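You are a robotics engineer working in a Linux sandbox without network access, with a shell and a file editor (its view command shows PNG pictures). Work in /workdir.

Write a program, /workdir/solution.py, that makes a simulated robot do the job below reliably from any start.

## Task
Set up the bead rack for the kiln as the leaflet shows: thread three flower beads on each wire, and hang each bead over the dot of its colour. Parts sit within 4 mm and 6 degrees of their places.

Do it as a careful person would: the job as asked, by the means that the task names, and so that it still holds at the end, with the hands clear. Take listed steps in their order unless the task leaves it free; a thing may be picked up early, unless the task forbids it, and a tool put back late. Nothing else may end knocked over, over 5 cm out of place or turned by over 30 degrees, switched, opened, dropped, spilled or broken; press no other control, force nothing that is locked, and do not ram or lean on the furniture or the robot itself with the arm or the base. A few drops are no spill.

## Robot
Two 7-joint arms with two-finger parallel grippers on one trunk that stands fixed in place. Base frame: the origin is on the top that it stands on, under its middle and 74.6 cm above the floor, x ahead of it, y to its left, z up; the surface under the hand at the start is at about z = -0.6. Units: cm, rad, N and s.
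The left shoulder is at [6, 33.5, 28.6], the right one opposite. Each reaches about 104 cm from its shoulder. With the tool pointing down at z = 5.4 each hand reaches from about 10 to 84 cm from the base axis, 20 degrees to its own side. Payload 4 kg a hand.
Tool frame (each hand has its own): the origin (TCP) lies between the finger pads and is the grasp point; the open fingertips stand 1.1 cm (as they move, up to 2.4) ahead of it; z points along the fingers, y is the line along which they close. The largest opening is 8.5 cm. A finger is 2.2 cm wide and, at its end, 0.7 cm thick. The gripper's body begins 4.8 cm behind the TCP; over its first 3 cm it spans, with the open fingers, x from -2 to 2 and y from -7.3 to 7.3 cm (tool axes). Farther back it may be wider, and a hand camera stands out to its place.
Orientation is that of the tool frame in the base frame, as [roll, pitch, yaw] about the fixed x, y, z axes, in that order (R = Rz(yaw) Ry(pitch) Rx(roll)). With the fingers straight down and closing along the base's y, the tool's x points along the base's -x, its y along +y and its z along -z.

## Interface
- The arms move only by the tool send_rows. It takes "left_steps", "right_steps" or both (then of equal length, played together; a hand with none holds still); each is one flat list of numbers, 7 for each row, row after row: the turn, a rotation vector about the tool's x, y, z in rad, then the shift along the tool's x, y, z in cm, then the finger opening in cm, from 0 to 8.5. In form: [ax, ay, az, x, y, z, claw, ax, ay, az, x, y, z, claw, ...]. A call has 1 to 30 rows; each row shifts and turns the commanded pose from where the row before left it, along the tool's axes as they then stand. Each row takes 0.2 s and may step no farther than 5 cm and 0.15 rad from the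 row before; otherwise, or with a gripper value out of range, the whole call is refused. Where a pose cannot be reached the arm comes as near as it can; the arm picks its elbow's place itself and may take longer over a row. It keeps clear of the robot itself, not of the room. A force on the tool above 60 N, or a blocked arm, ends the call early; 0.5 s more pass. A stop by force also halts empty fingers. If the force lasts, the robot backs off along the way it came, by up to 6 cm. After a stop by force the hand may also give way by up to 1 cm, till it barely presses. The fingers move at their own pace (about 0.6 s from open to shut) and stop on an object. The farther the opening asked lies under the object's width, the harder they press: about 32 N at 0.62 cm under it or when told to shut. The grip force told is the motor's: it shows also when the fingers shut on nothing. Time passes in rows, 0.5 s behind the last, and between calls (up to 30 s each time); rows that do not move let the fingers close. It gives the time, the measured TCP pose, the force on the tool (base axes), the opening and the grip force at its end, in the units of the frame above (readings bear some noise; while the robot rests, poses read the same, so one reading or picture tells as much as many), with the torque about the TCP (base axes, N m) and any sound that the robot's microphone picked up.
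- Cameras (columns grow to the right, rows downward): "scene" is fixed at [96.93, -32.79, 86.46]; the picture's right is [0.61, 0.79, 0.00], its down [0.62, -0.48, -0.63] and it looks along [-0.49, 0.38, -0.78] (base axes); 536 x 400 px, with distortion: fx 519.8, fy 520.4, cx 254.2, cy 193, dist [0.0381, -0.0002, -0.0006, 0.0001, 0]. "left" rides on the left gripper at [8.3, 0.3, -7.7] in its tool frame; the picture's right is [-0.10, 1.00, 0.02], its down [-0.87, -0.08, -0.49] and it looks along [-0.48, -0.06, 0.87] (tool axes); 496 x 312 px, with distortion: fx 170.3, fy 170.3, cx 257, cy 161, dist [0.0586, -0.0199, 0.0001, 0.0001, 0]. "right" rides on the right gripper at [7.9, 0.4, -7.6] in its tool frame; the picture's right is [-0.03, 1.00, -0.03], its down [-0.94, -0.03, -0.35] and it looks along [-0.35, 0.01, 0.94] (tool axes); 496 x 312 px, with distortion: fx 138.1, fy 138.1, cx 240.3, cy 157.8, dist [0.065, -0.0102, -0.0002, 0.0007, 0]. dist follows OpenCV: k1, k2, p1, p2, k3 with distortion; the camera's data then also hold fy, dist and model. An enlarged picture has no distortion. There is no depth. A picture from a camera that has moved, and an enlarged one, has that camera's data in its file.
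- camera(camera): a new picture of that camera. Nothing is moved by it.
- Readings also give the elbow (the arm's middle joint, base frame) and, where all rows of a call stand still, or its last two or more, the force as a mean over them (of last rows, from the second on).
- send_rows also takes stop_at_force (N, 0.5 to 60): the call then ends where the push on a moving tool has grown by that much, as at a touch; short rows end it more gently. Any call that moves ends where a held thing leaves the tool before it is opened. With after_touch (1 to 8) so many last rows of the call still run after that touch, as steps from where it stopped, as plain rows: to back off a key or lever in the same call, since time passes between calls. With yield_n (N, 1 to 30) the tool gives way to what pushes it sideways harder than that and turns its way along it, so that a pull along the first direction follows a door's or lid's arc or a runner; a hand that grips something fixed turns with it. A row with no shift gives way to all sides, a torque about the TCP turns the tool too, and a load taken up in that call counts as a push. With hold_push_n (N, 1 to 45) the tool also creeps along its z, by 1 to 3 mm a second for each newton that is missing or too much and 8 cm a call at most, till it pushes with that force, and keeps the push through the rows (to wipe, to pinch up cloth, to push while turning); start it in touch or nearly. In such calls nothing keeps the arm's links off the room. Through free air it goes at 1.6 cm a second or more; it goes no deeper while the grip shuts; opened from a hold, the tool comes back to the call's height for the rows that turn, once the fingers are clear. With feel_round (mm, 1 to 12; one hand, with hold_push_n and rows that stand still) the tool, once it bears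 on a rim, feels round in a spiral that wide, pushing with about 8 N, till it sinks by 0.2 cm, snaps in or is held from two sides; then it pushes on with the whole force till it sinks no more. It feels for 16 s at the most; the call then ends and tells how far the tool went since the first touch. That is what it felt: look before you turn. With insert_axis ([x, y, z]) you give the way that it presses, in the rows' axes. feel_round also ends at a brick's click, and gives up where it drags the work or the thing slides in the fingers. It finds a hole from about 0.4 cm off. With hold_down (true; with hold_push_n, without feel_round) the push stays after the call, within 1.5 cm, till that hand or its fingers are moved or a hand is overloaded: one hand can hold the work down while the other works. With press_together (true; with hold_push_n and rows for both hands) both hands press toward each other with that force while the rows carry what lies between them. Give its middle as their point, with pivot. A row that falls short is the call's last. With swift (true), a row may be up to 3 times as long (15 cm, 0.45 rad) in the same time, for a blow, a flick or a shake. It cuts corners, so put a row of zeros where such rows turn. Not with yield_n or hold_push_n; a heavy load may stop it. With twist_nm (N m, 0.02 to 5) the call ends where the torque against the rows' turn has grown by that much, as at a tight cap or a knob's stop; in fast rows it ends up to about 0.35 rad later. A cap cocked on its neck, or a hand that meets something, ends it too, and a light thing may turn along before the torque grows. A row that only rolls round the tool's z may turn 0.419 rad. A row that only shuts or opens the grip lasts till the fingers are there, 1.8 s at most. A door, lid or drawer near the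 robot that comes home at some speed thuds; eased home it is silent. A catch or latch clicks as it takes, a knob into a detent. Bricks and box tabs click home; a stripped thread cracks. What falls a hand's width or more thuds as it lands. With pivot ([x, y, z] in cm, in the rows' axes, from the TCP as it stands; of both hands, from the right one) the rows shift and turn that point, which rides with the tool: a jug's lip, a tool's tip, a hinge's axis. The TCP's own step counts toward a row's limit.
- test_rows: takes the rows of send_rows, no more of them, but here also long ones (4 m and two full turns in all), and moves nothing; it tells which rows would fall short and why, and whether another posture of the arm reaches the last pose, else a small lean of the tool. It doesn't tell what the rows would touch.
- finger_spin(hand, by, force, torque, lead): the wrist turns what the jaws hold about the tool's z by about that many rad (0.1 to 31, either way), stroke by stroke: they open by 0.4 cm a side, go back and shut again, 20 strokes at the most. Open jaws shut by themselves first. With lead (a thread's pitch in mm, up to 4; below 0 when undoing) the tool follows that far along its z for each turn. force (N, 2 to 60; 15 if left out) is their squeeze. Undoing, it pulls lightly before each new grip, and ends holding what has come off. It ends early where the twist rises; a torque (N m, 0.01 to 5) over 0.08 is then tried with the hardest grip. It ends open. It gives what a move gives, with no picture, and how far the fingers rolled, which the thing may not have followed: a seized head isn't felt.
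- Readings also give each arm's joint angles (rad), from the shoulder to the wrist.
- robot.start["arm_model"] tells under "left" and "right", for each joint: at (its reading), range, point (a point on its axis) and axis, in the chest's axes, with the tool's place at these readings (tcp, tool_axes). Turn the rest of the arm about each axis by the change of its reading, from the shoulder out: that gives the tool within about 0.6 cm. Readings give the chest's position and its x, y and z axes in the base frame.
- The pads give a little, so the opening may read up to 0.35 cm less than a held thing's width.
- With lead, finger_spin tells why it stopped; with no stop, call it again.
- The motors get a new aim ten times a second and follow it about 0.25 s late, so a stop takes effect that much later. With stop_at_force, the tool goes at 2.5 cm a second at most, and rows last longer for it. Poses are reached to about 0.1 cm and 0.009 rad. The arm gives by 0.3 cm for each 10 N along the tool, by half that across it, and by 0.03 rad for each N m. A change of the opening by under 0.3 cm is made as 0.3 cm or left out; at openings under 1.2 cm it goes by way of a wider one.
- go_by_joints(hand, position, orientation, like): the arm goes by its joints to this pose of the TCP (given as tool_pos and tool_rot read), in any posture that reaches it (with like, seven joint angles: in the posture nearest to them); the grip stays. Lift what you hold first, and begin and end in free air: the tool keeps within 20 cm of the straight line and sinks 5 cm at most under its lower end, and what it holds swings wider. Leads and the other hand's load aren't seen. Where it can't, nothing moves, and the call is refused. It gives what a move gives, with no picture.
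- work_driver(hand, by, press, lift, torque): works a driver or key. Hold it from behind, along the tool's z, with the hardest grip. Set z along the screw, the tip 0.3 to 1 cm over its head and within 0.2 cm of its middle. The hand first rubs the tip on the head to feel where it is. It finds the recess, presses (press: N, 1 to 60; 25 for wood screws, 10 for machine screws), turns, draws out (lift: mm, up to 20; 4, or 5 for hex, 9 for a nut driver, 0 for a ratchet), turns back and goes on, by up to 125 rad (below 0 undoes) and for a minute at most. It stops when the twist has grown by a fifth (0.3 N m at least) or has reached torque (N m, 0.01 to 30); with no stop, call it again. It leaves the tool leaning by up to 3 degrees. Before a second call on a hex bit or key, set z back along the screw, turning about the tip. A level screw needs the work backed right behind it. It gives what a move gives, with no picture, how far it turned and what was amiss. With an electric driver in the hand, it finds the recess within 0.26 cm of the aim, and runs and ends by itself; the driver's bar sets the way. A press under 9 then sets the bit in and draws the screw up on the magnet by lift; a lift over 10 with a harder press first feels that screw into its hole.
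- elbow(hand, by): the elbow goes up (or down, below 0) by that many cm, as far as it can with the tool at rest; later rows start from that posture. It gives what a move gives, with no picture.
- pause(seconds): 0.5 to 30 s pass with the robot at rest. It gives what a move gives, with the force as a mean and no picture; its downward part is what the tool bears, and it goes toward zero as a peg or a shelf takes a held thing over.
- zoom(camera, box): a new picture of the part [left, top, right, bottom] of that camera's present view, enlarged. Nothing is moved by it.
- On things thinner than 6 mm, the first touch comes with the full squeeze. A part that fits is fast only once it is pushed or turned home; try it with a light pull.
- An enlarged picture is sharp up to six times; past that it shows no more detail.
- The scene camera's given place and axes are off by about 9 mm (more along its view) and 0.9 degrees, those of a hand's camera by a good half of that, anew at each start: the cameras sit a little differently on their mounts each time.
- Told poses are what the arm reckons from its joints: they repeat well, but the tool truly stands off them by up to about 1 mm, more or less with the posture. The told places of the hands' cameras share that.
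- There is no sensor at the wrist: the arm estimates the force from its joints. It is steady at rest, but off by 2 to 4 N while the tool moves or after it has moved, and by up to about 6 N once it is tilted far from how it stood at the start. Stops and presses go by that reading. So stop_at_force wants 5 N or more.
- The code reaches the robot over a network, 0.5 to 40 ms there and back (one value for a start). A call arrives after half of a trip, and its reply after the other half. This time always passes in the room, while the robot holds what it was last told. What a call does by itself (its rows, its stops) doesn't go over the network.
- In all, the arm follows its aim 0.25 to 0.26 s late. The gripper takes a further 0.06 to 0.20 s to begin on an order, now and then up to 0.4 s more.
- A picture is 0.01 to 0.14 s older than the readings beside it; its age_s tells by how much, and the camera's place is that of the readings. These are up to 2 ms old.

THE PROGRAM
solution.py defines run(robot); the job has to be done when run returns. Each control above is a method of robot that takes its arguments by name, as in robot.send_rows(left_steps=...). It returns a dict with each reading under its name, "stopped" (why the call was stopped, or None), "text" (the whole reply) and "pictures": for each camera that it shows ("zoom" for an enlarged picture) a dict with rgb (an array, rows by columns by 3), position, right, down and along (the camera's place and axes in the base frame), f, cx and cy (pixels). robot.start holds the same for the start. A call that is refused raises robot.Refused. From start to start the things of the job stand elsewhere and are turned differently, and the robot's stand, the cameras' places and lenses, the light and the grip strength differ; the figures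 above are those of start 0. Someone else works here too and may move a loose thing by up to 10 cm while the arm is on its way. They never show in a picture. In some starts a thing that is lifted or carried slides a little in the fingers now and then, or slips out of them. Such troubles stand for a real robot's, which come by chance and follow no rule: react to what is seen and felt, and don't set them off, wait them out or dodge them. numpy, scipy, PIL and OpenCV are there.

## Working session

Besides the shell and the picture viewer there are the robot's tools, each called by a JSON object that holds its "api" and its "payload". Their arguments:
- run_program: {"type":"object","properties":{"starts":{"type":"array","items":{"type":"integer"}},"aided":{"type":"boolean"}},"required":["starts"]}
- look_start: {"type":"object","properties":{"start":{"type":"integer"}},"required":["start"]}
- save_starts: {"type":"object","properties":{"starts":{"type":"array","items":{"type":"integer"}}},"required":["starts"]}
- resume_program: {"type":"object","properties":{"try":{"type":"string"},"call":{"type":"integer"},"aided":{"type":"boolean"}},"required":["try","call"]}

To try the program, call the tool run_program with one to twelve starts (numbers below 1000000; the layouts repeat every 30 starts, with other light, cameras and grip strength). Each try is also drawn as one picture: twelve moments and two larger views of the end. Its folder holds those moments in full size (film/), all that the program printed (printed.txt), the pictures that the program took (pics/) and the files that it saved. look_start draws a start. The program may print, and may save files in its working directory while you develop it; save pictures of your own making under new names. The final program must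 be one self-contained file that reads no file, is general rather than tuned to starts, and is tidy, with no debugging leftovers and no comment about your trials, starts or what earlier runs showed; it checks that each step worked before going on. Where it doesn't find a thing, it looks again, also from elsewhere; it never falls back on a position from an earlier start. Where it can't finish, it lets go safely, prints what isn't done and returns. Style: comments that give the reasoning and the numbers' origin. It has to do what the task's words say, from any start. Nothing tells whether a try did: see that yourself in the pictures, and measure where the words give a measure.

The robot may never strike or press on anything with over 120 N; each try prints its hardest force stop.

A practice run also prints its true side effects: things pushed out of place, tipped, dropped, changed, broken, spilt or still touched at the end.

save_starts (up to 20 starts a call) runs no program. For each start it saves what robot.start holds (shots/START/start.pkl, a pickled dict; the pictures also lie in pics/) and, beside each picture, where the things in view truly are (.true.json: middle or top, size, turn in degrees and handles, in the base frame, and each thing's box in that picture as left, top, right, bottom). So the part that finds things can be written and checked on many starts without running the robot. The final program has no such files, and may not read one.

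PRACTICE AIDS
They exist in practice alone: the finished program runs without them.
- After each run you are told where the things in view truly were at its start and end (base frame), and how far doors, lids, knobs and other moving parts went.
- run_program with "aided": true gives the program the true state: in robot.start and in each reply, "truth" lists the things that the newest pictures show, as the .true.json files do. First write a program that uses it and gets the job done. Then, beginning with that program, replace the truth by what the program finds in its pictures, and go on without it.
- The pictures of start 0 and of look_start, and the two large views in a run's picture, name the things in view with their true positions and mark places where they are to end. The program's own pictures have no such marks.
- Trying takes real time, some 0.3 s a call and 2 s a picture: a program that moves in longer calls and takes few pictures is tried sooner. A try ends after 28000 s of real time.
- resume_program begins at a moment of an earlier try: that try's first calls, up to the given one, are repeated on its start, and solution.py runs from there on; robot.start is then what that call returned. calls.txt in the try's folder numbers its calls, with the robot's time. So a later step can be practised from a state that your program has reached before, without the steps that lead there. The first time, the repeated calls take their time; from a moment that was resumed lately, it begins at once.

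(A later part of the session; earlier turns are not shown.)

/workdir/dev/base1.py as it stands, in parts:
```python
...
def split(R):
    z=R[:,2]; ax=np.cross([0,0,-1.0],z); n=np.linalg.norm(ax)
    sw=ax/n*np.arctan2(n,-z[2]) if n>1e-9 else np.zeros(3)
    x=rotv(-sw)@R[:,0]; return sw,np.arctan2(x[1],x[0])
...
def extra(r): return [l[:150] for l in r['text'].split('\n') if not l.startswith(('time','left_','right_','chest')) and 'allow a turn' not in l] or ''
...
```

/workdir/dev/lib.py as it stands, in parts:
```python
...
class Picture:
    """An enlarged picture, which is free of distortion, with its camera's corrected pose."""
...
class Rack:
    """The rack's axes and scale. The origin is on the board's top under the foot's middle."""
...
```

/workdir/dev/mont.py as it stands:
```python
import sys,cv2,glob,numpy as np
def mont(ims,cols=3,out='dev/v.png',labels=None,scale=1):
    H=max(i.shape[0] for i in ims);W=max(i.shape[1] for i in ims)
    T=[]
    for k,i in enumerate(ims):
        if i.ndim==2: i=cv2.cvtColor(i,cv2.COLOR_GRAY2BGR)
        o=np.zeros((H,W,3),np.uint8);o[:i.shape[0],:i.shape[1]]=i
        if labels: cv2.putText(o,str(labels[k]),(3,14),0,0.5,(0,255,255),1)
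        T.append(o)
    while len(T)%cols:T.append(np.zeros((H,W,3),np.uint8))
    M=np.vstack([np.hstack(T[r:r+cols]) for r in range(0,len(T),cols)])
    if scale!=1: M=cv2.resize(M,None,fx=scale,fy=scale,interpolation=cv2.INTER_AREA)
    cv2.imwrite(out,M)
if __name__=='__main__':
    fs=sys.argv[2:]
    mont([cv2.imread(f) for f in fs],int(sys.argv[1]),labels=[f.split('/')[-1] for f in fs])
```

View /workdir/dev/v.png

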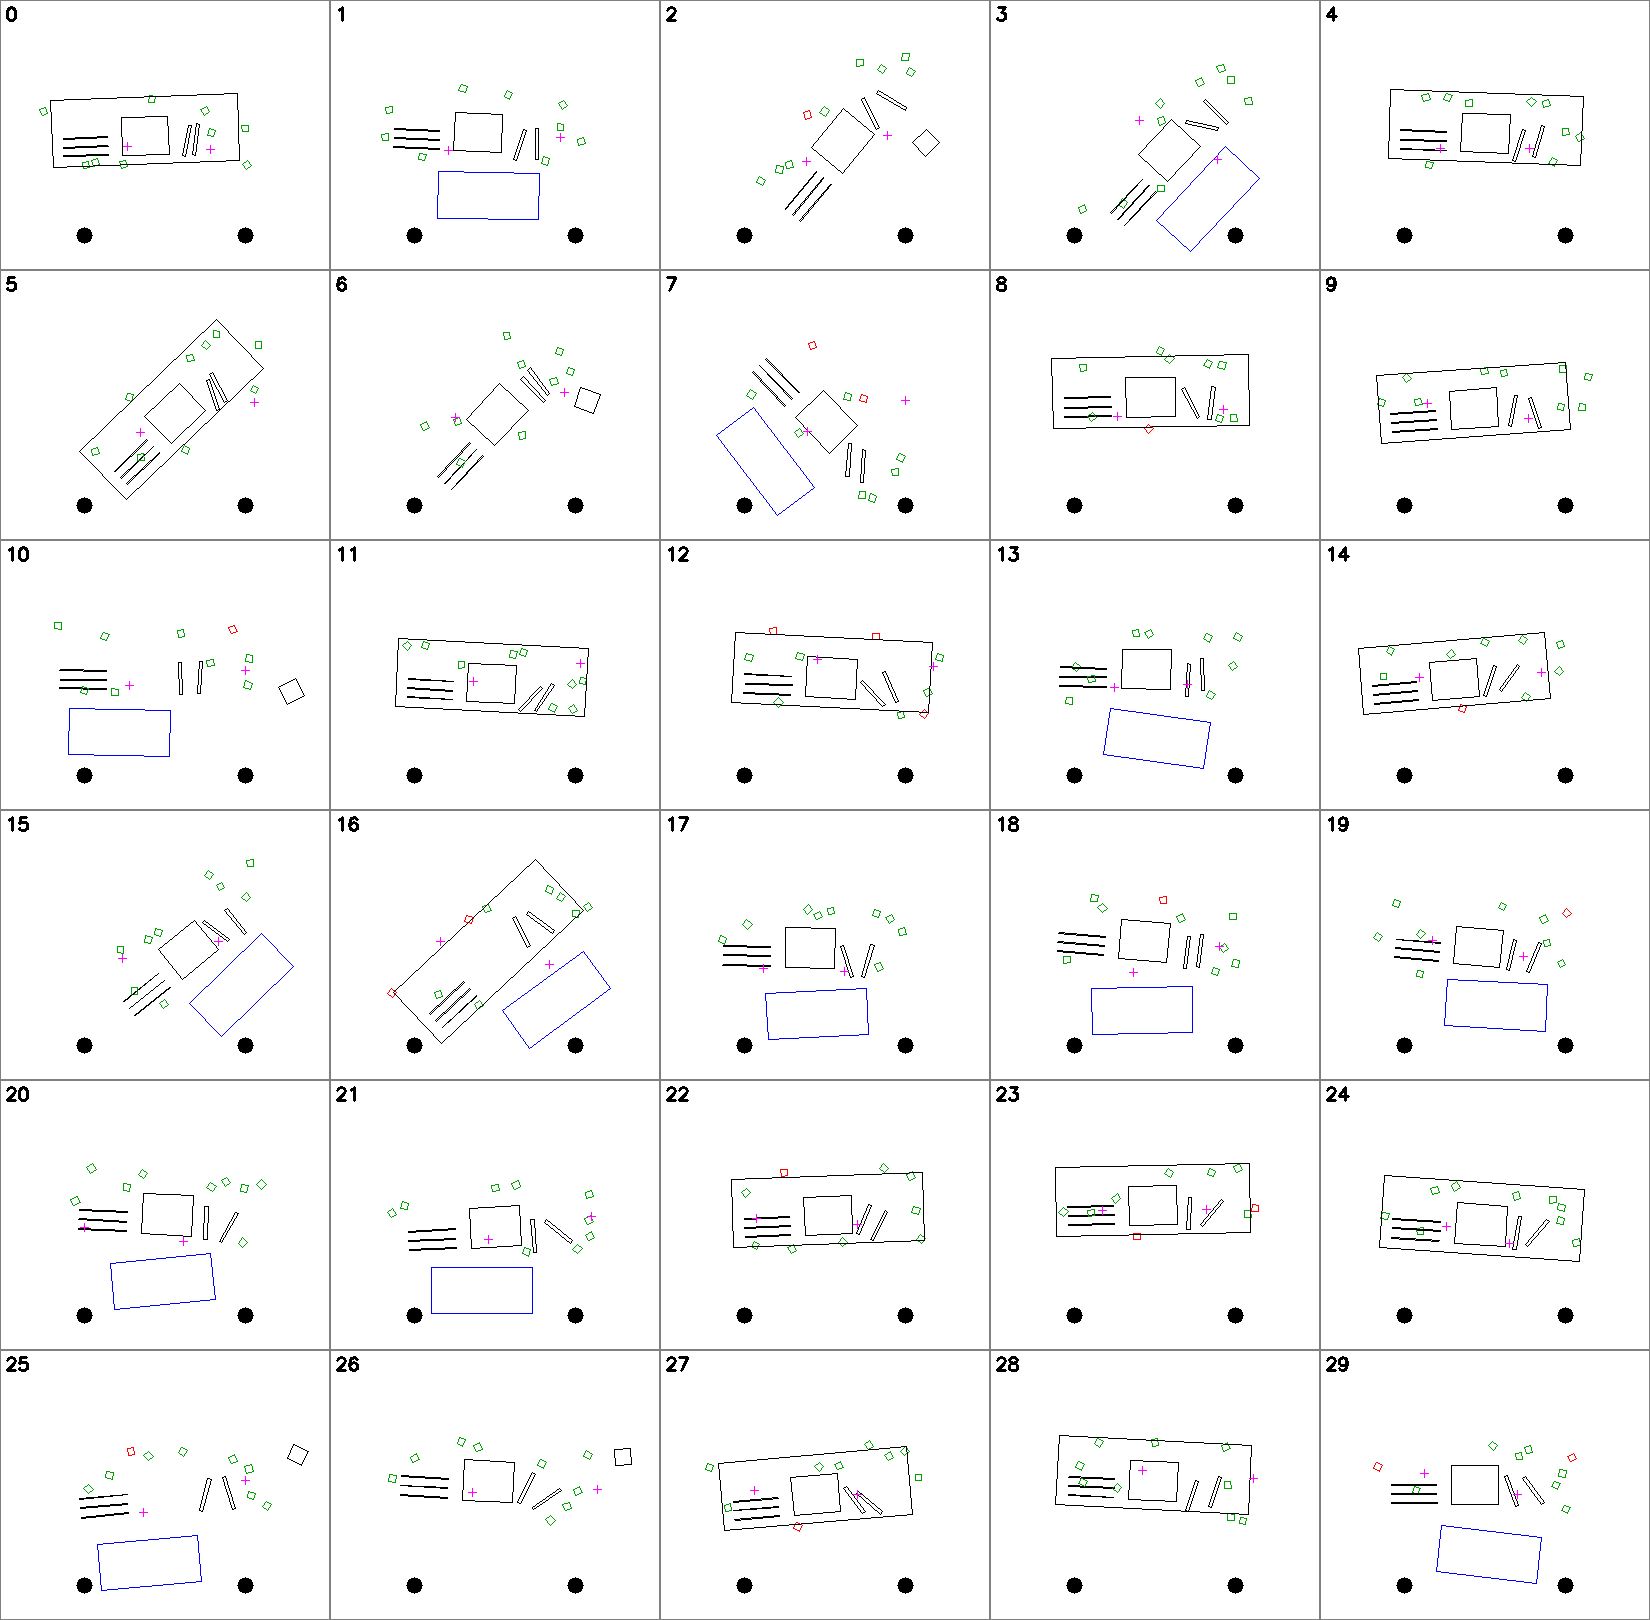

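{"api": "run_program", "payload": {"starts": [12,13,17,18,19,22,23,25,16,28], "aided": true}}

```text
start 12: the program ran to its end; ended at 103 s after 109 calls; force stops 0; side effects: none; picture: runs/011_start12/film.png
truly, at the start (base frame, cm): notched end plate middle [40.1, -19.9, 3.4], turned 133.0 degrees; notched end plate middle [42.9, -27.3, 3.4], turned 112.0 degrees; bead wire middle [40.0, 24.1, 2.0], turned -93.0 degrees; flower bead middle [31.2, -31.7, -0.3], turned 99.0 degrees; flower bead middle [66.1, 21.6, 0.3], turned -86.0 degrees; flower bead middle [63.9, -21.2, 0.4], turned 89.0 degrees; bead wire middle [43.9, 23.5, 2.0], turned -92.0 degrees; flower bead middle [55.3, 31.7, 0.9], turned 163.0 degrees; flower bead middle [55.2, -47.8, -0.3], turned -105.0 degrees; flower bead middle [55.7, 10.4, 0.9], turned -105.0 degrees; bead wire middle [47.8, 23.7, 2.0], turned -93.0 degrees; flower bead middle [40.7, -42.9, 0.9], turned 117.0 degrees; flower bead middle [31.6, -41.3, 0.4], turned -44.0 degrees; flower bead middle [36.5, 19.4, 0.9], turned -132.0 degrees; bead rack foot middle [46.6, -2.7, 1.5], turned 87.0 degrees; bead rack board middle [49.0, -2.8, 0.9], turned 87.0 degrees
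truly, at the end (base frame, cm): notched end plate middle [40.1, -19.9, 3.4], turned 133.0 degrees; notched end plate middle [42.9, -27.3, 3.4], turned 112.0 degrees; bead wire middle [40.0, 24.1, 2.0], turned -93.0 degrees; flower bead middle [31.2, -31.7, -0.3], turned 99.0 degrees; flower bead middle [66.1, 21.6, 0.3], turned -86.0 degrees; flower bead middle [63.9, -21.2, 0.4], turned 89.0 degrees; bead wire middle [43.9, 23.5, 2.0], turned -92.0 degrees; flower bead middle [55.3, 31.7, 0.9], turned 163.0 degrees; flower bead middle [55.2, -47.8, -0.3], turned -105.0 degrees; flower bead middle [55.7, 10.4, 0.9], turned -105.0 degrees; bead wire middle [47.8, 23.7, 2.0], turned -93.0 degrees; flower bead middle [40.7, -42.9, 0.9], turned 117.0 degrees; flower bead middle [31.6, -41.3, 0.4], turned -44.0 degrees; flower bead middle [36.5, 19.4, 0.9], turned -132.0 degrees; brush pot middle [32.5, 53.5, 4.1], turned 162.0 degrees; grog cup middle [24.9, -58.4, 3.6], turned -59.0 degrees
no foot in right
right [46.45 -2.69  0.21] 87.41 0.9780 [ 0.134  0.021  0.126 -0.007 -0.002 -0.001] h 1.77
left [46.44 -2.7   0.2 ] 87.36 0.9795 [ 0.007 -0.161  0.609 -0.003  0.008  0.006] h 1.77
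real 98 s cpu 2 s

start 13: the program ran to its end; ended at 99 s after 108 calls; force stops 0; side effects: none; picture: runs/011_start13/film.png
truly, at the start (base frame, cm): notched end plate middle [45.7, -13.8, 3.7], turned -94.0 degrees; notched end plate middle [48.1, -19.8, 3.7], turned 91.0 degrees; bead wire middle [43.2, 30.0, 2.3], turned -91.0 degrees; flower bead middle [39.5, -23.2, 1.2], turned 59.0 degrees; flower bead middle [51.3, 32.9, 1.2], turned 51.0 degrees; flower bead middle [65.2, 2.4, 1.2], turned 29.0 degrees; bead wire middle [47.1, 29.9, 2.3], turned -91.0 degrees; flower bead middle [37.2, 35.8, 0.1], turned -96.0 degrees; flower bead middle [51.7, -32.4, 1.2], turned -49.0 degrees; flower bead middle [46.2, 26.5, 1.2], turned -171.0 degrees; bead wire middle [50.9, 29.8, 2.3], turned -92.0 degrees; flower bead middle [65.4, 7.9, 1.2], turned -174.0 degrees; flower bead middle [63.5, -22.0, 1.2], turned -117.0 degrees; flower bead middle [63.6, -34.7, 1.2], turned -120.0 degrees; bead rack foot middle [50.3, 3.6, 1.8], turned 89.0 degrees; bead rack leaflet middle [21.3, -0.8, 12.6], turned 82.0 degrees
truly, at the end (base frame, cm): notched end plate middle [45.7, -13.8, 3.7], turned -94.0 degrees; notched end plate middle [48.1, -19.8, 3.7], turned 91.0 degrees; bead wire middle [43.2, 30.0, 2.3], turned -91.0 degrees; flower bead middle [39.5, -23.2, 1.2], turned 59.0 degrees; flower bead middle [51.3, 32.9, 1.2], turned 51.0 degrees; flower bead middle [65.2, 2.4, 1.2], turned 29.0 degrees; bead wire middle [47.1, 29.9, 2.3], turned -91.0 degrees; flower bead middle [37.2, 35.8, 0.1], turned -96.0 degrees; flower bead middle [51.7, -32.4, 1.2], turned -49.0 degrees; flower bead middle [46.2, 26.5, 1.2], turned -171.0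 degrees; bead wire middle [50.9, 29.8, 2.3], turned -92.0 degrees; flower bead middle [65.4, 7.9, 1.2], turned -174.0 degrees; flower bead middle [63.5, -22.0, 1.2], turned -117.0 degrees; flower bead middle [63.6, -34.7, 1.2], turned -120.0 degrees; glaze jar middle [58.6, 59.4, 4.3], turned -95.0 degrees; glaze jar middle [22.7, -41.6, 4.3], turned 124.0 degrees
right [50.25  3.57  0.56] 88.51 0.9721 [-0.146  0.515 -0.903  0.008  0.003  0.007] h 2.12
left [50.24  3.59  0.56] 88.65 0.9726 [-0.134  0.061 -0.512  0.002 -0.002  0.001] h 2.11
real 95 s cpu 2 s

start 17: the program ran to its end; ended at 62 s after 68 calls; force stops 0; side effects: none; picture: runs/011_start17/film.png
truly, at the start (base frame, cm): notched end plate middle [41.0, -9.3, 4.0], turned -72.0 degrees; notched end plate middle [41.3, -17.8, 4.0], turned -107.0 degrees; bead wire middle [39.5, 32.7, 2.6], turned -91.0 degrees; flower bead middle [53.4, -32.1, 1.5], turned 103.0 degrees; flower bead middle [62.1, -2.4, 1.5], turned 8.0 degrees; flower bead middle [58.9, -27.2, 1.5], turned 35.0 degrees; bead wire middle [43.4, 32.6, 2.6], turned -91.0 degrees; flower bead middle [50.1, 42.7, 1.5], turned -115.0 degrees; flower bead middle [61.0, -21.4, 1.5], turned -113.0 degrees; flower bead middle [60.2, 2.9, 1.5], turned 117.0 degrees; bead wire middle [47.4, 32.5, 2.6], turned -91.0 degrees; flower bead middle [38.9, -22.4, 1.5], turned -155.0 degrees; flower bead middle [56.5, 32.3, 1.5], turned 50.0 degrees; flower bead middle [62.7, 7.2, 1.5], turned 129.0 degrees; bead rack leaflet middle [19.1, 3.2, 12.9], turned 93.0 degrees; bead rack foot middle [46.6, 6.1, 2.1], turned 89.0 degrees
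truly, at the end (base frame, cm): notched end plate middle [41.0, -9.3, 4.0], turned -72.0 degrees; notched end plate middle [41.3, -17.8, 4.0], turned -107.0 degrees; bead wire middle [39.5, 32.7, 2.6], turned -91.0 degrees; flower bead middle [53.4, -32.1, 1.5], turned 103.0 degrees; flower bead middle [62.1, -2.4, 1.5], turned 8.0 degrees; flower bead middle [58.9, -27.2, 1.5], turned 35.0 degrees; bead wire middle [43.4, 32.6, 2.6], turned -91.0 degrees; flower bead middle [50.1, 42.7, 1.5], turned -115.0 degrees; flower bead middle [61.0, -21.4, 1.5], turned -113.0 degrees; flower bead middle [60.2, 2.9, 1.5], turned 117.0 degrees; bead wire middle [47.4, 32.5, 2.6], turned -91.0 degrees; flower bead middle [38.9, -22.4, 1.5], turned -155.0 degrees; flower bead middle [56.5, 32.3, 1.5], turned 50.0 degrees; flower bead middle [62.7, 7.2, 1.5], turned 129.0 degrees; bead rack foot middle [46.6, 6.1, 2.1], turned 89.0 degrees; bead rack board middle [49.1, 6.0, 1.5], turned 89.0 degrees
right [46.63  6.09  0.8 ] 88.54 0.9790 [-0.649 -0.593 -0.433 -0.003 -0.001  0.008] h 2.37
   ! 68 t=62 ['left hand out of reach, approached as far as the arm can: row 7 (row 7: joint 1 at its end (1 is at the shoulder); short by 1.7 cm and 0.105 rad)']
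Traceback (most recent call last):
  File "solution.py", line 486, in run
    try: _run(rec)
         ~~~~^^^^^
  File "solution.py", line 426, in run
    h.move(p,A)
    ~~~~~~^^^^^
  File "solution.py", line 267, in move
    self.follow([pose], pace)
    ~~~~~~~~~~~^^^^^^^^^^^^^^
  File "solution.py", line 262, in follow
    raise Setback(f"the {self.name} hand did not get there ({stopped or 'out of reach'})")
<run_path>.Setback: the left hand did not get there (out of reach)
real 60 s cpu 2 s

start 18: the program ran to its end; ended at 98 s after 108 calls; force stops 0; side effects: none; picture: runs/011_start18/film.png
truly, at the start (base frame, cm): notched end plate middle [44.7, -13.3, 4.1], turned -98.0 degrees; notched end plate middle [45.5, -18.7, 4.1], turned -97.0 degrees; bead wire middle [44.4, 31.1, 2.6], turned -95.0 degrees; flower bead middle [59.8, -32.5, 1.6], turned -88.0 degrees; flower bead middle [63.3, 21.9, 1.6], turned -48.0 degrees; flower bead middle [41.8, 36.6, 1.6], turned -87.0 degrees; bead wire middle [48.3, 30.8, 2.6], turned -95.0 degrees; flower bead middle [40.3, -33.6, 1.6], turned -10.0 degrees; flower bead middle [67.4, 25.2, 1.6], turned 87.0 degrees; flower bead middle [66.6, -3.5, 1.1], turned 6.0 degrees; bead wire middle [52.1, 30.4, 2.6], turned -95.0 degrees; flower bead middle [36.9, -25.1, 1.6], turned 161.0 degrees; flower bead middle [46.6, -28.7, 1.6], turned -143.0 degrees; flower bead middle [59.2, -10.7, 1.6], turned 115.0 degrees; bead rack leaflet middle [20.7, 5.4, 13.0], turned 91.0 degrees; bead rack foot middle [49.6, 4.4, 2.1], turned 85.0 degrees
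truly, at the end (base frame, cm): notched end plate middle [44.7, -13.3, 4.1], turned -98.0 degrees; notched end plate middle [45.5, -18.7, 4.1], turned -97.0 degrees; bead wire middle [44.4, 31.1, 2.6], turned -95.0 degrees; flower bead middle [59.8, -32.5, 1.6], turned -88.0 degrees; flower bead middle [63.3, 21.9, 1.6], turned -48.0 degrees; flower bead middle [41.8, 36.6, 1.6], turned -87.0 degrees; bead wire middle [48.3, 30.8, 2.6], turned -95.0 degrees; flower bead middle [40.3, -33.6, 1.6], turned -10.0 degrees; flower bead middle [67.4, 25.2, 1.6], turned 87.0 degrees; flower bead middle [66.6, -3.5, 1.1], turned 7.0 degrees; bead wire middle [52.1, 30.4, 2.6], turned -95.0 degrees; flower bead middle [36.9, -25.1, 1.6], turned 161.0 degrees; flower bead middle [46.6, -28.7, 1.6], turned -143.0 degrees; flower bead middle [59.2, -10.7, 1.6], turned 115.0 degrees; grog cup middle [26.1, 45.2, 4.2], turned 25.0 degrees; bead rack foot middle [49.6, 4.4, 2.1], turned 85.0 degrees
right [49.62  4.49  0.83] 84.65 0.9673 [-0.153  0.375 -0.62  -0.009  0.001 -0.006] h 2.38
left [49.61  4.46  0.87] 84.64 0.9685 [-0.296  0.005  0.181 -0.003  0.001  0.005] h 2.45
real 92 s cpu 2 s

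start 19: the program ran to its end; ended at 100 s after 108 calls; force stops 0; side effects: none; picture: runs/011_start19/film.png
truly, at the start (base frame, cm): notched end plate middle [43.7, -11.0, 3.5], turned -104.0 degrees; notched end plate middle [42.7, -20.4, 3.5], turned -111.0 degrees; bead wire middle [42.0, 28.5, 2.1], turned -95.0 degrees; flower bead middle [48.8, -25.8, 1.1], turned 10.0 degrees; flower bead middle [51.1, 44.4, 0.0], turned 142.0 degrees; flower bead middle [64.0, -7.3, 0.0], turned -29.0 degrees; bead wire middle [45.7, 28.2, 2.1], turned -95.0 degrees; flower bead middle [65.1, 36.9, 1.1], turned -110.0 degrees; flower bead middle [61.1, -34.0, 0.6], turned 44.0 degrees; flower bead middle [35.8, 27.0, 0.0], turned -99.0 degrees; bead wire middle [49.4, 27.8, 2.1], turned -95.0 degrees; flower bead middle [40.2, -31.9, 1.1], turned -58.0 degrees; flower bead middle [58.8, -24.6, 1.1], turned 29.0 degrees; flower bead middle [52.5, 26.8, 1.1], turned -40.0 degrees; bead rack leaflet middle [22.8, -4.7, 12.6], turned 87.0 degrees; bead rack foot middle [47.1, 2.8, 1.6], turned 85.0 degrees
truly, at the end (base frame, cm): notched end plate middle [43.7, -11.0, 3.5], turned -104.0 degrees; notched end plate middle [42.7, -20.4, 3.5], turned -111.0 degrees; bead wire middle [42.0, 28.5, 2.1], turned -95.0 degrees; flower bead middle [48.8, -25.8, 1.1], turned 10.0 degrees; flower bead middle [51.1, 44.4, 0.0], turned 142.0 degrees; flower bead middle [64.0, -7.3, 0.0], turned -29.0 degrees; bead wire middle [45.7, 28.2, 2.1], turned -95.0 degrees; flower bead middle [65.1, 36.9, 1.1], turned -110.0 degrees; flower bead middle [61.1, -34.0, 0.6], turned 44.0 degrees; flower bead middle [35.8, 27.0, 0.0], turned -99.0 degrees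; bead wire middle [49.4, 27.8, 2.1], turned -95.0 degrees; flower bead middle [40.2, -31.9, 1.1], turned -58.0 degrees; flower bead middle [58.8, -24.6, 1.1], turned 29.0 degrees; flower bead middle [52.5, 26.8, 1.1], turned -40.0 degrees; glaze jar middle [36.6, -49.6, 4.3], turned -83.0 degrees; grog cup middle [30.1, 51.8, 3.8], turned 5.0 degrees
right [47.12  2.84  0.41] 84.77 0.9297 [-0.024 -0.044 -0.514  0.003  0.016  0.   ] h 1.90
left [47.13  2.83  0.43] 84.88 0.9300 [ 0.609 -0.675  0.026  0.    -0.003 -0.004] h 1.93
real 96 s cpu 2 s

start 22: the program ran to its end; ended at 99 s after 108 calls; force stops 0; side effects: none; picture: runs/011_start22/film.png
truly, at the start (base frame, cm): notched end plate middle [46.0, -16.3, 3.4], turned -112.0 degrees; notched end plate middle [43.5, -22.6, 3.4], turned -117.0 degrees; bead wire middle [39.1, 23.8, 2.0], turned -88.0 degrees; flower bead middle [37.8, -39.9, 0.9], turned 140.0 degrees; flower bead middle [35.2, 29.0, 0.9], turned -120.0 degrees; flower bead middle [36.5, -7.3, 0.9], turned -49.0 degrees; bead wire middle [42.9, 24.0, 2.0], turned -88.0 degrees; flower bead middle [64.1, -35.8, 0.9], turned 29.0 degrees; flower bead middle [49.8, -37.9, 0.9], turned -108.0 degrees; flower bead middle [65.5, 17.0, 0.4], turned -85.0 degrees; bead wire middle [46.7, 24.1, 2.0], turned -88.0 degrees; flower bead middle [67.4, -24.6, -0.2], turned 47.0 degrees; flower bead middle [57.2, 32.8, 0.9], turned 131.0 degrees; flower bead middle [33.7, 13.7, -0.2], turned 30.0 degrees; bead rack foot middle [47.7, -1.4, 1.5], turned 92.0 degrees; bead rack board middle [50.1, -1.3, 0.9], turned 92.0 degrees
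truly, at the end (base frame, cm): notched end plate middle [46.0, -16.3, 3.4], turned -112.0 degrees; notched end plate middle [43.5, -22.6, 3.4], turned -117.0 degrees; bead wire middle [39.1, 23.8, 2.0], turned -88.0 degrees; flower bead middle [37.8, -39.9, 0.9], turned 140.0 degrees; flower bead middle [35.2, 29.0, 0.9], turned -120.0 degrees; flower bead middle [36.5, -7.3, 0.9], turned -49.0 degrees; bead wire middle [42.9, 24.0, 2.0], turned -88.0 degrees; flower bead middle [64.1, -35.8, 0.9], turned 29.0 degrees; flower bead middle [49.8, -37.9, 0.9], turned -108.0 degrees; flower bead middle [65.5, 17.0, 0.4], turned -85.0 degrees; bead wire middle [46.7, 24.1, 2.0], turned -88.0 degrees; flower bead middle [67.4, -24.6, -0.2], turned 47.0 degrees; flower bead middle [57.2, 32.8, 0.9], turned 131.0 degrees; flower bead middle [33.7, 13.7, -0.2], turned 30.0 degrees; brush pot middle [56.0, -59.1, 4.2], turned 121.0 degrees; bead rack foot middle [47.7, -1.4, 1.5], turned 92.0 degrees
right [47.73 -1.44  0.3 ] 92.40 0.9487 [ 0.031  0.422 -0.562  0.001 -0.005  0.   ] h 1.82
scene dots 7
left [47.7  -1.42  0.27] 92.37 0.9483 [ 0.168 -0.018  0.006  0.01   0.002 -0.003] h 1.76
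real 94 s cpu 2 s

start 23: the program ran to its end; ended at 99 s after 108 calls; force stops 0; side effects: none; picture: runs/011_start23/film.png
truly, at the start (base frame, cm): notched end plate middle [48.5, -14.3, 3.8], turned -93.0 degrees; notched end plate middle [48.7, -23.7, 3.8], turned 50.0 degrees; bead wire middle [43.9, 26.6, 2.4], turned -89.0 degrees; flower bead middle [49.2, 38.1, 1.3], turned 135.0 degrees; flower bead middle [54.8, 16.1, 1.3], turned 128.0 degrees; flower bead middle [65.4, -5.9, 1.3], turned -124.0 degrees; bead wire middle [47.7, 26.6, 2.4], turned -89.0 degrees; flower bead middle [48.3, -38.7, 1.3], turned 3.0 degrees; flower bead middle [48.6, 26.6, 1.3], turned 98.0 degrees; flower bead middle [67.5, -34.7, 1.3], turned -63.0 degrees; bead wire middle [51.5, 26.7, 2.4], turned -89.0 degrees; flower bead middle [65.6, -23.5, 1.3], turned -114.0 degrees; flower bead middle [50.7, -41.8, 0.8], turned -5.0 degrees; flower bead middle [39.0, 7.4, 0.9], turned 90.0 degrees; bead rack foot middle [51.8, 0.8, 1.9], turned 91.0 degrees; bead rack board middle [54.2, 0.8, 1.3], turned 91.0 degrees
truly, at the end (base frame, cm): notched end plate middle [48.5, -14.3, 3.8], turned -93.0 degrees; notched end plate middle [48.7, -23.7, 3.8], turned 50.0 degrees; bead wire middle [43.9, 26.6, 2.4], turned -89.0 degrees; flower bead middle [49.2, 38.1, 1.3], turned 135.0 degrees; flower bead middle [54.8, 16.1, 1.3], turned 128.0 degrees; flower bead middle [65.4, -5.9, 1.3], turned -124.0 degrees; bead wire middle [47.7, 26.6, 2.4], turned -89.0 degrees; flower bead middle [48.3, -38.7, 1.3], turned 3.0 degrees; flower bead middle [48.6, 26.6, 1.3], turned 98.0 degrees; flower bead middle [67.5, -34.7, 1.3], turned -63.0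 degrees; bead wire middle [51.5, 26.7, 2.4], turned -89.0 degrees; flower bead middle [65.6, -23.5, 1.3], turned -114.0 degrees; flower bead middle [50.7, -41.8, 0.8], turned -5.0 degrees; flower bead middle [39.0, 7.4, 0.9], turned 90.0 degrees; brush pot middle [62.5, -55.7, 4.5], turned -56.0 degrees; bead rack foot middle [51.8, 0.8, 1.9], turned 91.0 degrees
right [51.85  0.74  0.63] 90.70 0.9636 [-0.07  -0.518 -0.481  0.006  0.    -0.001] h 2.17
left [51.83  0.74  0.63] 90.71 0.9622 [ 1.600e-01  9.050e-01 -1.074e+00 -6.000e-03  2.000e-03 -1.000e-03] h 2.16
real 95 s cpu 2 s

start 25: the program ran to its end; ended at 102 s after 109 calls; force stops 0; side effects: none; picture: runs/011_start25/film.png
truly, at the start (base frame, cm): notched end plate middle [43.8, -16.7, 3.6], turned 75.0 degrees; notched end plate middle [44.6, -26.6, 3.6], turned 107.0 degrees; bead wire middle [35.2, 25.0, 2.1], turned -85.0 degrees; flower bead middle [58.6, -28.4, 1.0], turned 26.0 degrees; flower bead middle [60.1, 6.8, 1.0], turned 43.0 degrees; flower bead middle [61.8, -7.4, 1.0], turned -32.0 degrees; bead wire middle [39.1, 25.3, 2.1], turned -85.0 degrees; flower bead middle [52.0, 23.2, 1.0], turned -102.0 degrees; flower bead middle [43.5, -36.0, 1.0], turned -104.0 degrees; flower bead middle [46.2, 31.9, 1.0], turned -142.0 degrees; bead wire middle [43.1, 25.6, 2.1], turned -85.0 degrees; flower bead middle [39.2, -42.6, 1.0], turned -34.0 degrees; flower bead middle [54.6, -35.0, 1.0], turned -163.0 degrees; flower bead middle [62.0, 14.1, 0.6], turned -173.0 degrees; glaze jar middle [60.4, -55.3, 4.1], turned 155.0 degrees; bead rack leaflet middle [15.3, 6.5, 12.4], turned 95.0 degrees
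truly, at the end (base frame, cm): notched end plate middle [43.8, -16.7, 3.6], turned 75.0 degrees; notched end plate middle [44.6, -26.6, 3.6], turned 107.0 degrees; bead wire middle [35.2, 25.0, 2.1], turned -85.0 degrees; flower bead middle [58.6, -28.4, 1.0], turned 26.0 degrees; flower bead middle [60.1, 6.8, 1.0], turned 43.0 degrees; flower bead middle [61.8, -7.4, 1.0], turned -32.0 degrees; bead wire middle [39.1, 25.3, 2.1], turned -85.0 degrees; flower bead middle [52.0, 23.2, 1.0], turned -102.0 degrees; flower bead middle [43.5, -36.0, 1.0], turned -104.0 degrees; flower bead middle [46.2, 31.9, 1.0], turned -142.0 degrees; bead wire middle [43.1, 25.6, 2.1], turned -85.0 degrees; flower bead middle [39.2, -42.6, 1.0], turned -34.0 degrees; flower bead middle [54.6, -35.0, 1.0], turned -163.0 degrees; flower bead middle [62.0, 14.1, 0.6], turned -173.0 degrees; glaze jar middle [60.4, -55.3, 4.1], turned 155.0 degrees; grog cup middle [34.4, 57.4, 3.6], turned 99.0 degrees
right [45.2  -0.99  0.3 ] 94.71 0.9918 [ 0.319  0.119  0.234  0.003  0.007 -0.01 ] h 1.89
left [45.22 -0.98  0.29] 94.67 0.9911 [-0.143  0.075  0.055  0.002  0.01   0.003] h 1.86
real 100 s cpu 2 s

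start 16: the program ran to its end; ended at 95 s after 105 calls; force stops 0; side effects: none; picture: runs/011_start16/film.png
truly, at the start (base frame, cm): notched end plate middle [53.3, -10.9, 3.4], turned -63.0 degrees; notched end plate middle [57.4, -19.1, 3.4], turned -36.0 degrees; bead wire middle [20.1, 14.8, 1.9], turned -47.0 degrees; flower bead middle [63.1, 3.4, 0.9], turned 23.0 degrees; flower bead middle [67.8, -27.5, 0.9], turned -33.0 degrees; flower bead middle [61.0, -33.6, 0.9], turned 86.0 degrees; bead wire middle [22.9, 17.4, 1.9], turned -47.0 degrees; flower bead middle [27.8, 42.9, 0.4], turned -38.0 degrees; flower bead middle [27.2, 23.4, 0.9], turned 18.0 degrees; flower bead middle [22.9, 6.8, 0.9], turned -57.0 degrees; bead wire middle [25.8, 20.1, 1.9], turned -47.0 degrees; flower bead middle [63.8, -38.6, -0.3], turned -143.0 degrees; flower bead middle [70.9, -22.7, 0.9], turned 63.0 degrees; flower bead middle [58.6, 10.9, 0.4], turned -107.0 degrees; bead rack leaflet middle [25.1, -25.6, 12.3], turned 126.0 degrees; bead rack board middle [45.3, 2.7, 0.9], turned 133.0 degrees
truly, at the end (base frame, cm): notched end plate middle [53.3, -10.9, 3.4], turned -63.0 degrees; notched end plate middle [57.4, -19.1, 3.4], turned -36.0 degrees; bead wire middle [20.1, 14.8, 1.9], turned -47.0 degrees; flower bead middle [63.1, 3.4, 0.9], turned 23.0 degrees; flower bead middle [67.8, -27.5, 0.9], turned -33.0 degrees; flower bead middle [61.0, -33.6, 0.9], turned 86.0 degrees; bead wire middle [22.9, 17.4, 1.9], turned -47.0 degrees; flower bead middle [27.8, 42.9, 0.4], turned -38.0 degrees; flower bead middle [27.2, 23.4, 0.9], turned 18.0 degrees; flower bead middle [22.9, 6.8, 0.9], turned -57.0 degrees; bead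 wire middle [25.8, 20.1, 1.9], turned -47.0 degrees; flower bead middle [63.8, -38.6, -0.3], turned -143.0 degrees; flower bead middle [70.9, -22.7, 0.9], turned 63.0 degrees; flower bead middle [58.6, 10.9, 0.4], turned -107.0 degrees; bead rack foot middle [43.6, 1.0, 1.5], turned 133.0 degrees; bead rack board middle [45.3, 2.7, 0.9], turned 133.0 degrees
right [43.6   1.04  0.22] 133.12 0.9662 [ 0.113 -0.501 -0.223  0.007  0.009  0.003] h 1.77
scene dots 8
left [43.6   1.02  0.22] 133.14 0.9672 [-0.532  0.106 -0.018  0.005  0.014 -0.001] h 1.76
no view left [17. 32.  0.] 0.25
real 93 s cpu 2 s

start 28: the program ran to its end; ended at 99 s after 109 calls; force stops 0; side effects: none; picture: runs/011_start28/film.png
truly, at the start (base frame, cm): notched end plate middle [43.4, -15.6, 4.1], turned 72.0 degrees; notched end plate middle [45.0, -25.0, 4.1], turned -108.0 degrees; bead wire middle [43.2, 26.7, 2.6], turned -93.0 degrees; flower bead middle [32.9, -36.7, 0.4], turned 79.0 degrees; flower bead middle [55.9, 31.2, 1.6], turned -116.0 degrees; flower bead middle [65.6, 0.1, 1.6], turned -172.0 degrees; bead wire middle [47.0, 26.5, 2.6], turned -93.0 degrees; flower bead middle [65.6, 23.4, 1.6], turned -32.0 degrees; flower bead middle [48.0, -30.4, 1.6], turned 2.0 degrees; flower bead middle [63.7, -29.5, 1.6], turned 114.0 degrees; bead wire middle [50.8, 26.3, 2.6], turned -93.0 degrees; flower bead middle [48.9, 29.9, 1.6], turned 64.0 degrees; flower bead middle [34.5, -31.7, 0.4], turned 88.0 degrees; flower bead middle [46.6, 15.7, 1.6], turned -42.0 degrees; bead rack foot middle [49.6, 0.6, 2.2], turned 87.0 degrees; bead rack board middle [52.0, 0.5, 1.6], turned 87.0 degrees
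truly, at the end (base frame, cm): notched end plate middle [43.4, -15.6, 4.1], turned 72.0 degrees; notched end plate middle [45.0, -25.0, 4.1], turned -108.0 degrees; bead wire middle [43.2, 26.7, 2.6], turned -93.0 degrees; flower bead middle [32.9, -36.7, 0.4], turned 79.0 degrees; flower bead middle [55.9, 31.2, 1.6], turned -116.0 degrees; flower bead middle [65.6, 0.1, 1.6], turned -172.0 degrees; bead wire middle [47.0, 26.5, 2.6], turned -93.0 degrees; flower bead middle [65.6, 23.4, 1.6], turned -32.0 degrees; flower bead middle [48.0, -30.4, 1.6], turned 2.0 degrees; flower bead middle [63.7, -29.5, 1.6], turned 114.0 degrees; bead wire middle [50.8, 26.3, 2.6], turned -93.0 degrees; flower bead middle [48.9, 29.9, 1.6], turned 64.0 degrees; flower bead middle [34.5, -31.7, 0.4], turned 88.0 degrees; flower bead middle [46.6, 15.7, 1.6], turned -42.0 degrees; brush pot middle [22.8, -26.8, 4.8], turned 45.0 degrees; grog cup middle [57.3, 59.6, 4.3], turned 135.0 degrees
right [49.54  0.64  0.91] 87.50 0.9553 [-0.146 -0.491 -0.006  0.006  0.006  0.017] h 2.44
left [49.51  0.58  0.94] 87.43 0.9545 [ 0.62  -0.42   0.634  0.005 -0.01   0.004] h 2.49
real 97 s cpu 2 s
```

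```bash
cd /workdir && cat > dev/data.py <<'E'
import sys,pickle,glob,json,os,numpy as np,cv2
sys.path.insert(0,'/workdir/dev')
from lib import *
from mont import mont
class Run:
    def __init__(s,name):
        s.name=name; d=s.dir='/workdir/runs/'+name; P=pickle.load(open(d+'/log.pkl','rb')); s.start=P['start']; s.log=P['log']; s.extra=P['extra'] or {}
        s.rack=Rack(*s.extra['rack']) if 'rack' in s.extra else None
        fs=sorted(glob.glob(d+'/pics/*_zoom.png'),key=lambda f:int(os.path.basename(f).split('_')[0])); s.z=[e for e in s.log if e['call']=='zoom']
        for i,e in enumerate(s.log): e['i']=i+1
        for e,f in zip(s.z[::-1],fs[::-1]): e['file']=f
    def pic(s,e):
        c=s.extra.get('corr',{}).get(e['kw']['camera'],e['corr'])
        p=Picture(dict(e['pic'],rgb=cv2.imread(e['file'])[:,:,::-1].copy()),c); p.e=e; return p
    def tagged(s,tag): return [s.pic(e) for e in s.z if (e['tag']==tag if isinstance(e['tag'],str) else tag in e['tag']['name'])]
def runs(pat='01[01]_*'):
    return [r for r in (Run(os.path.basename(d)) for d in sorted(glob.glob('/workdir/runs/'+pat))) if r.rack]
def bgr(p): return p.rgb[:,:,::-1].copy()
E
python3 - <<'E'
import sys; sys.path.insert(0,'dev')
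from data import *
R=runs()
mont([bgr(r.tagged('leaflet')[0]) for r in R],4,labels=[r.name for r in R],scale=0.9)
m=R[0].start['arm_model']
for h in m: print(h,{k:np.round(v,2).tolist() for k,v in m[h].items()} if isinstance(m[h],dict) else m[h])
r=Run('011_start17')
for e in r.log[-8:]: print(e['call'],e.get('left_tool_pos'),e.get('left_tool_rot'),e.get('left_joint angles'),e.get('left_elbow'))
E
```

```text
Traceback (most recent call last):
  File "<stdin>", line 6, in <module>
numpy._core._exceptions._UFuncOutputCastingError: Cannot cast ufunc 'multiply' output from dtype('float64') to dtype('bool') with casting rule 'same_kind'
```

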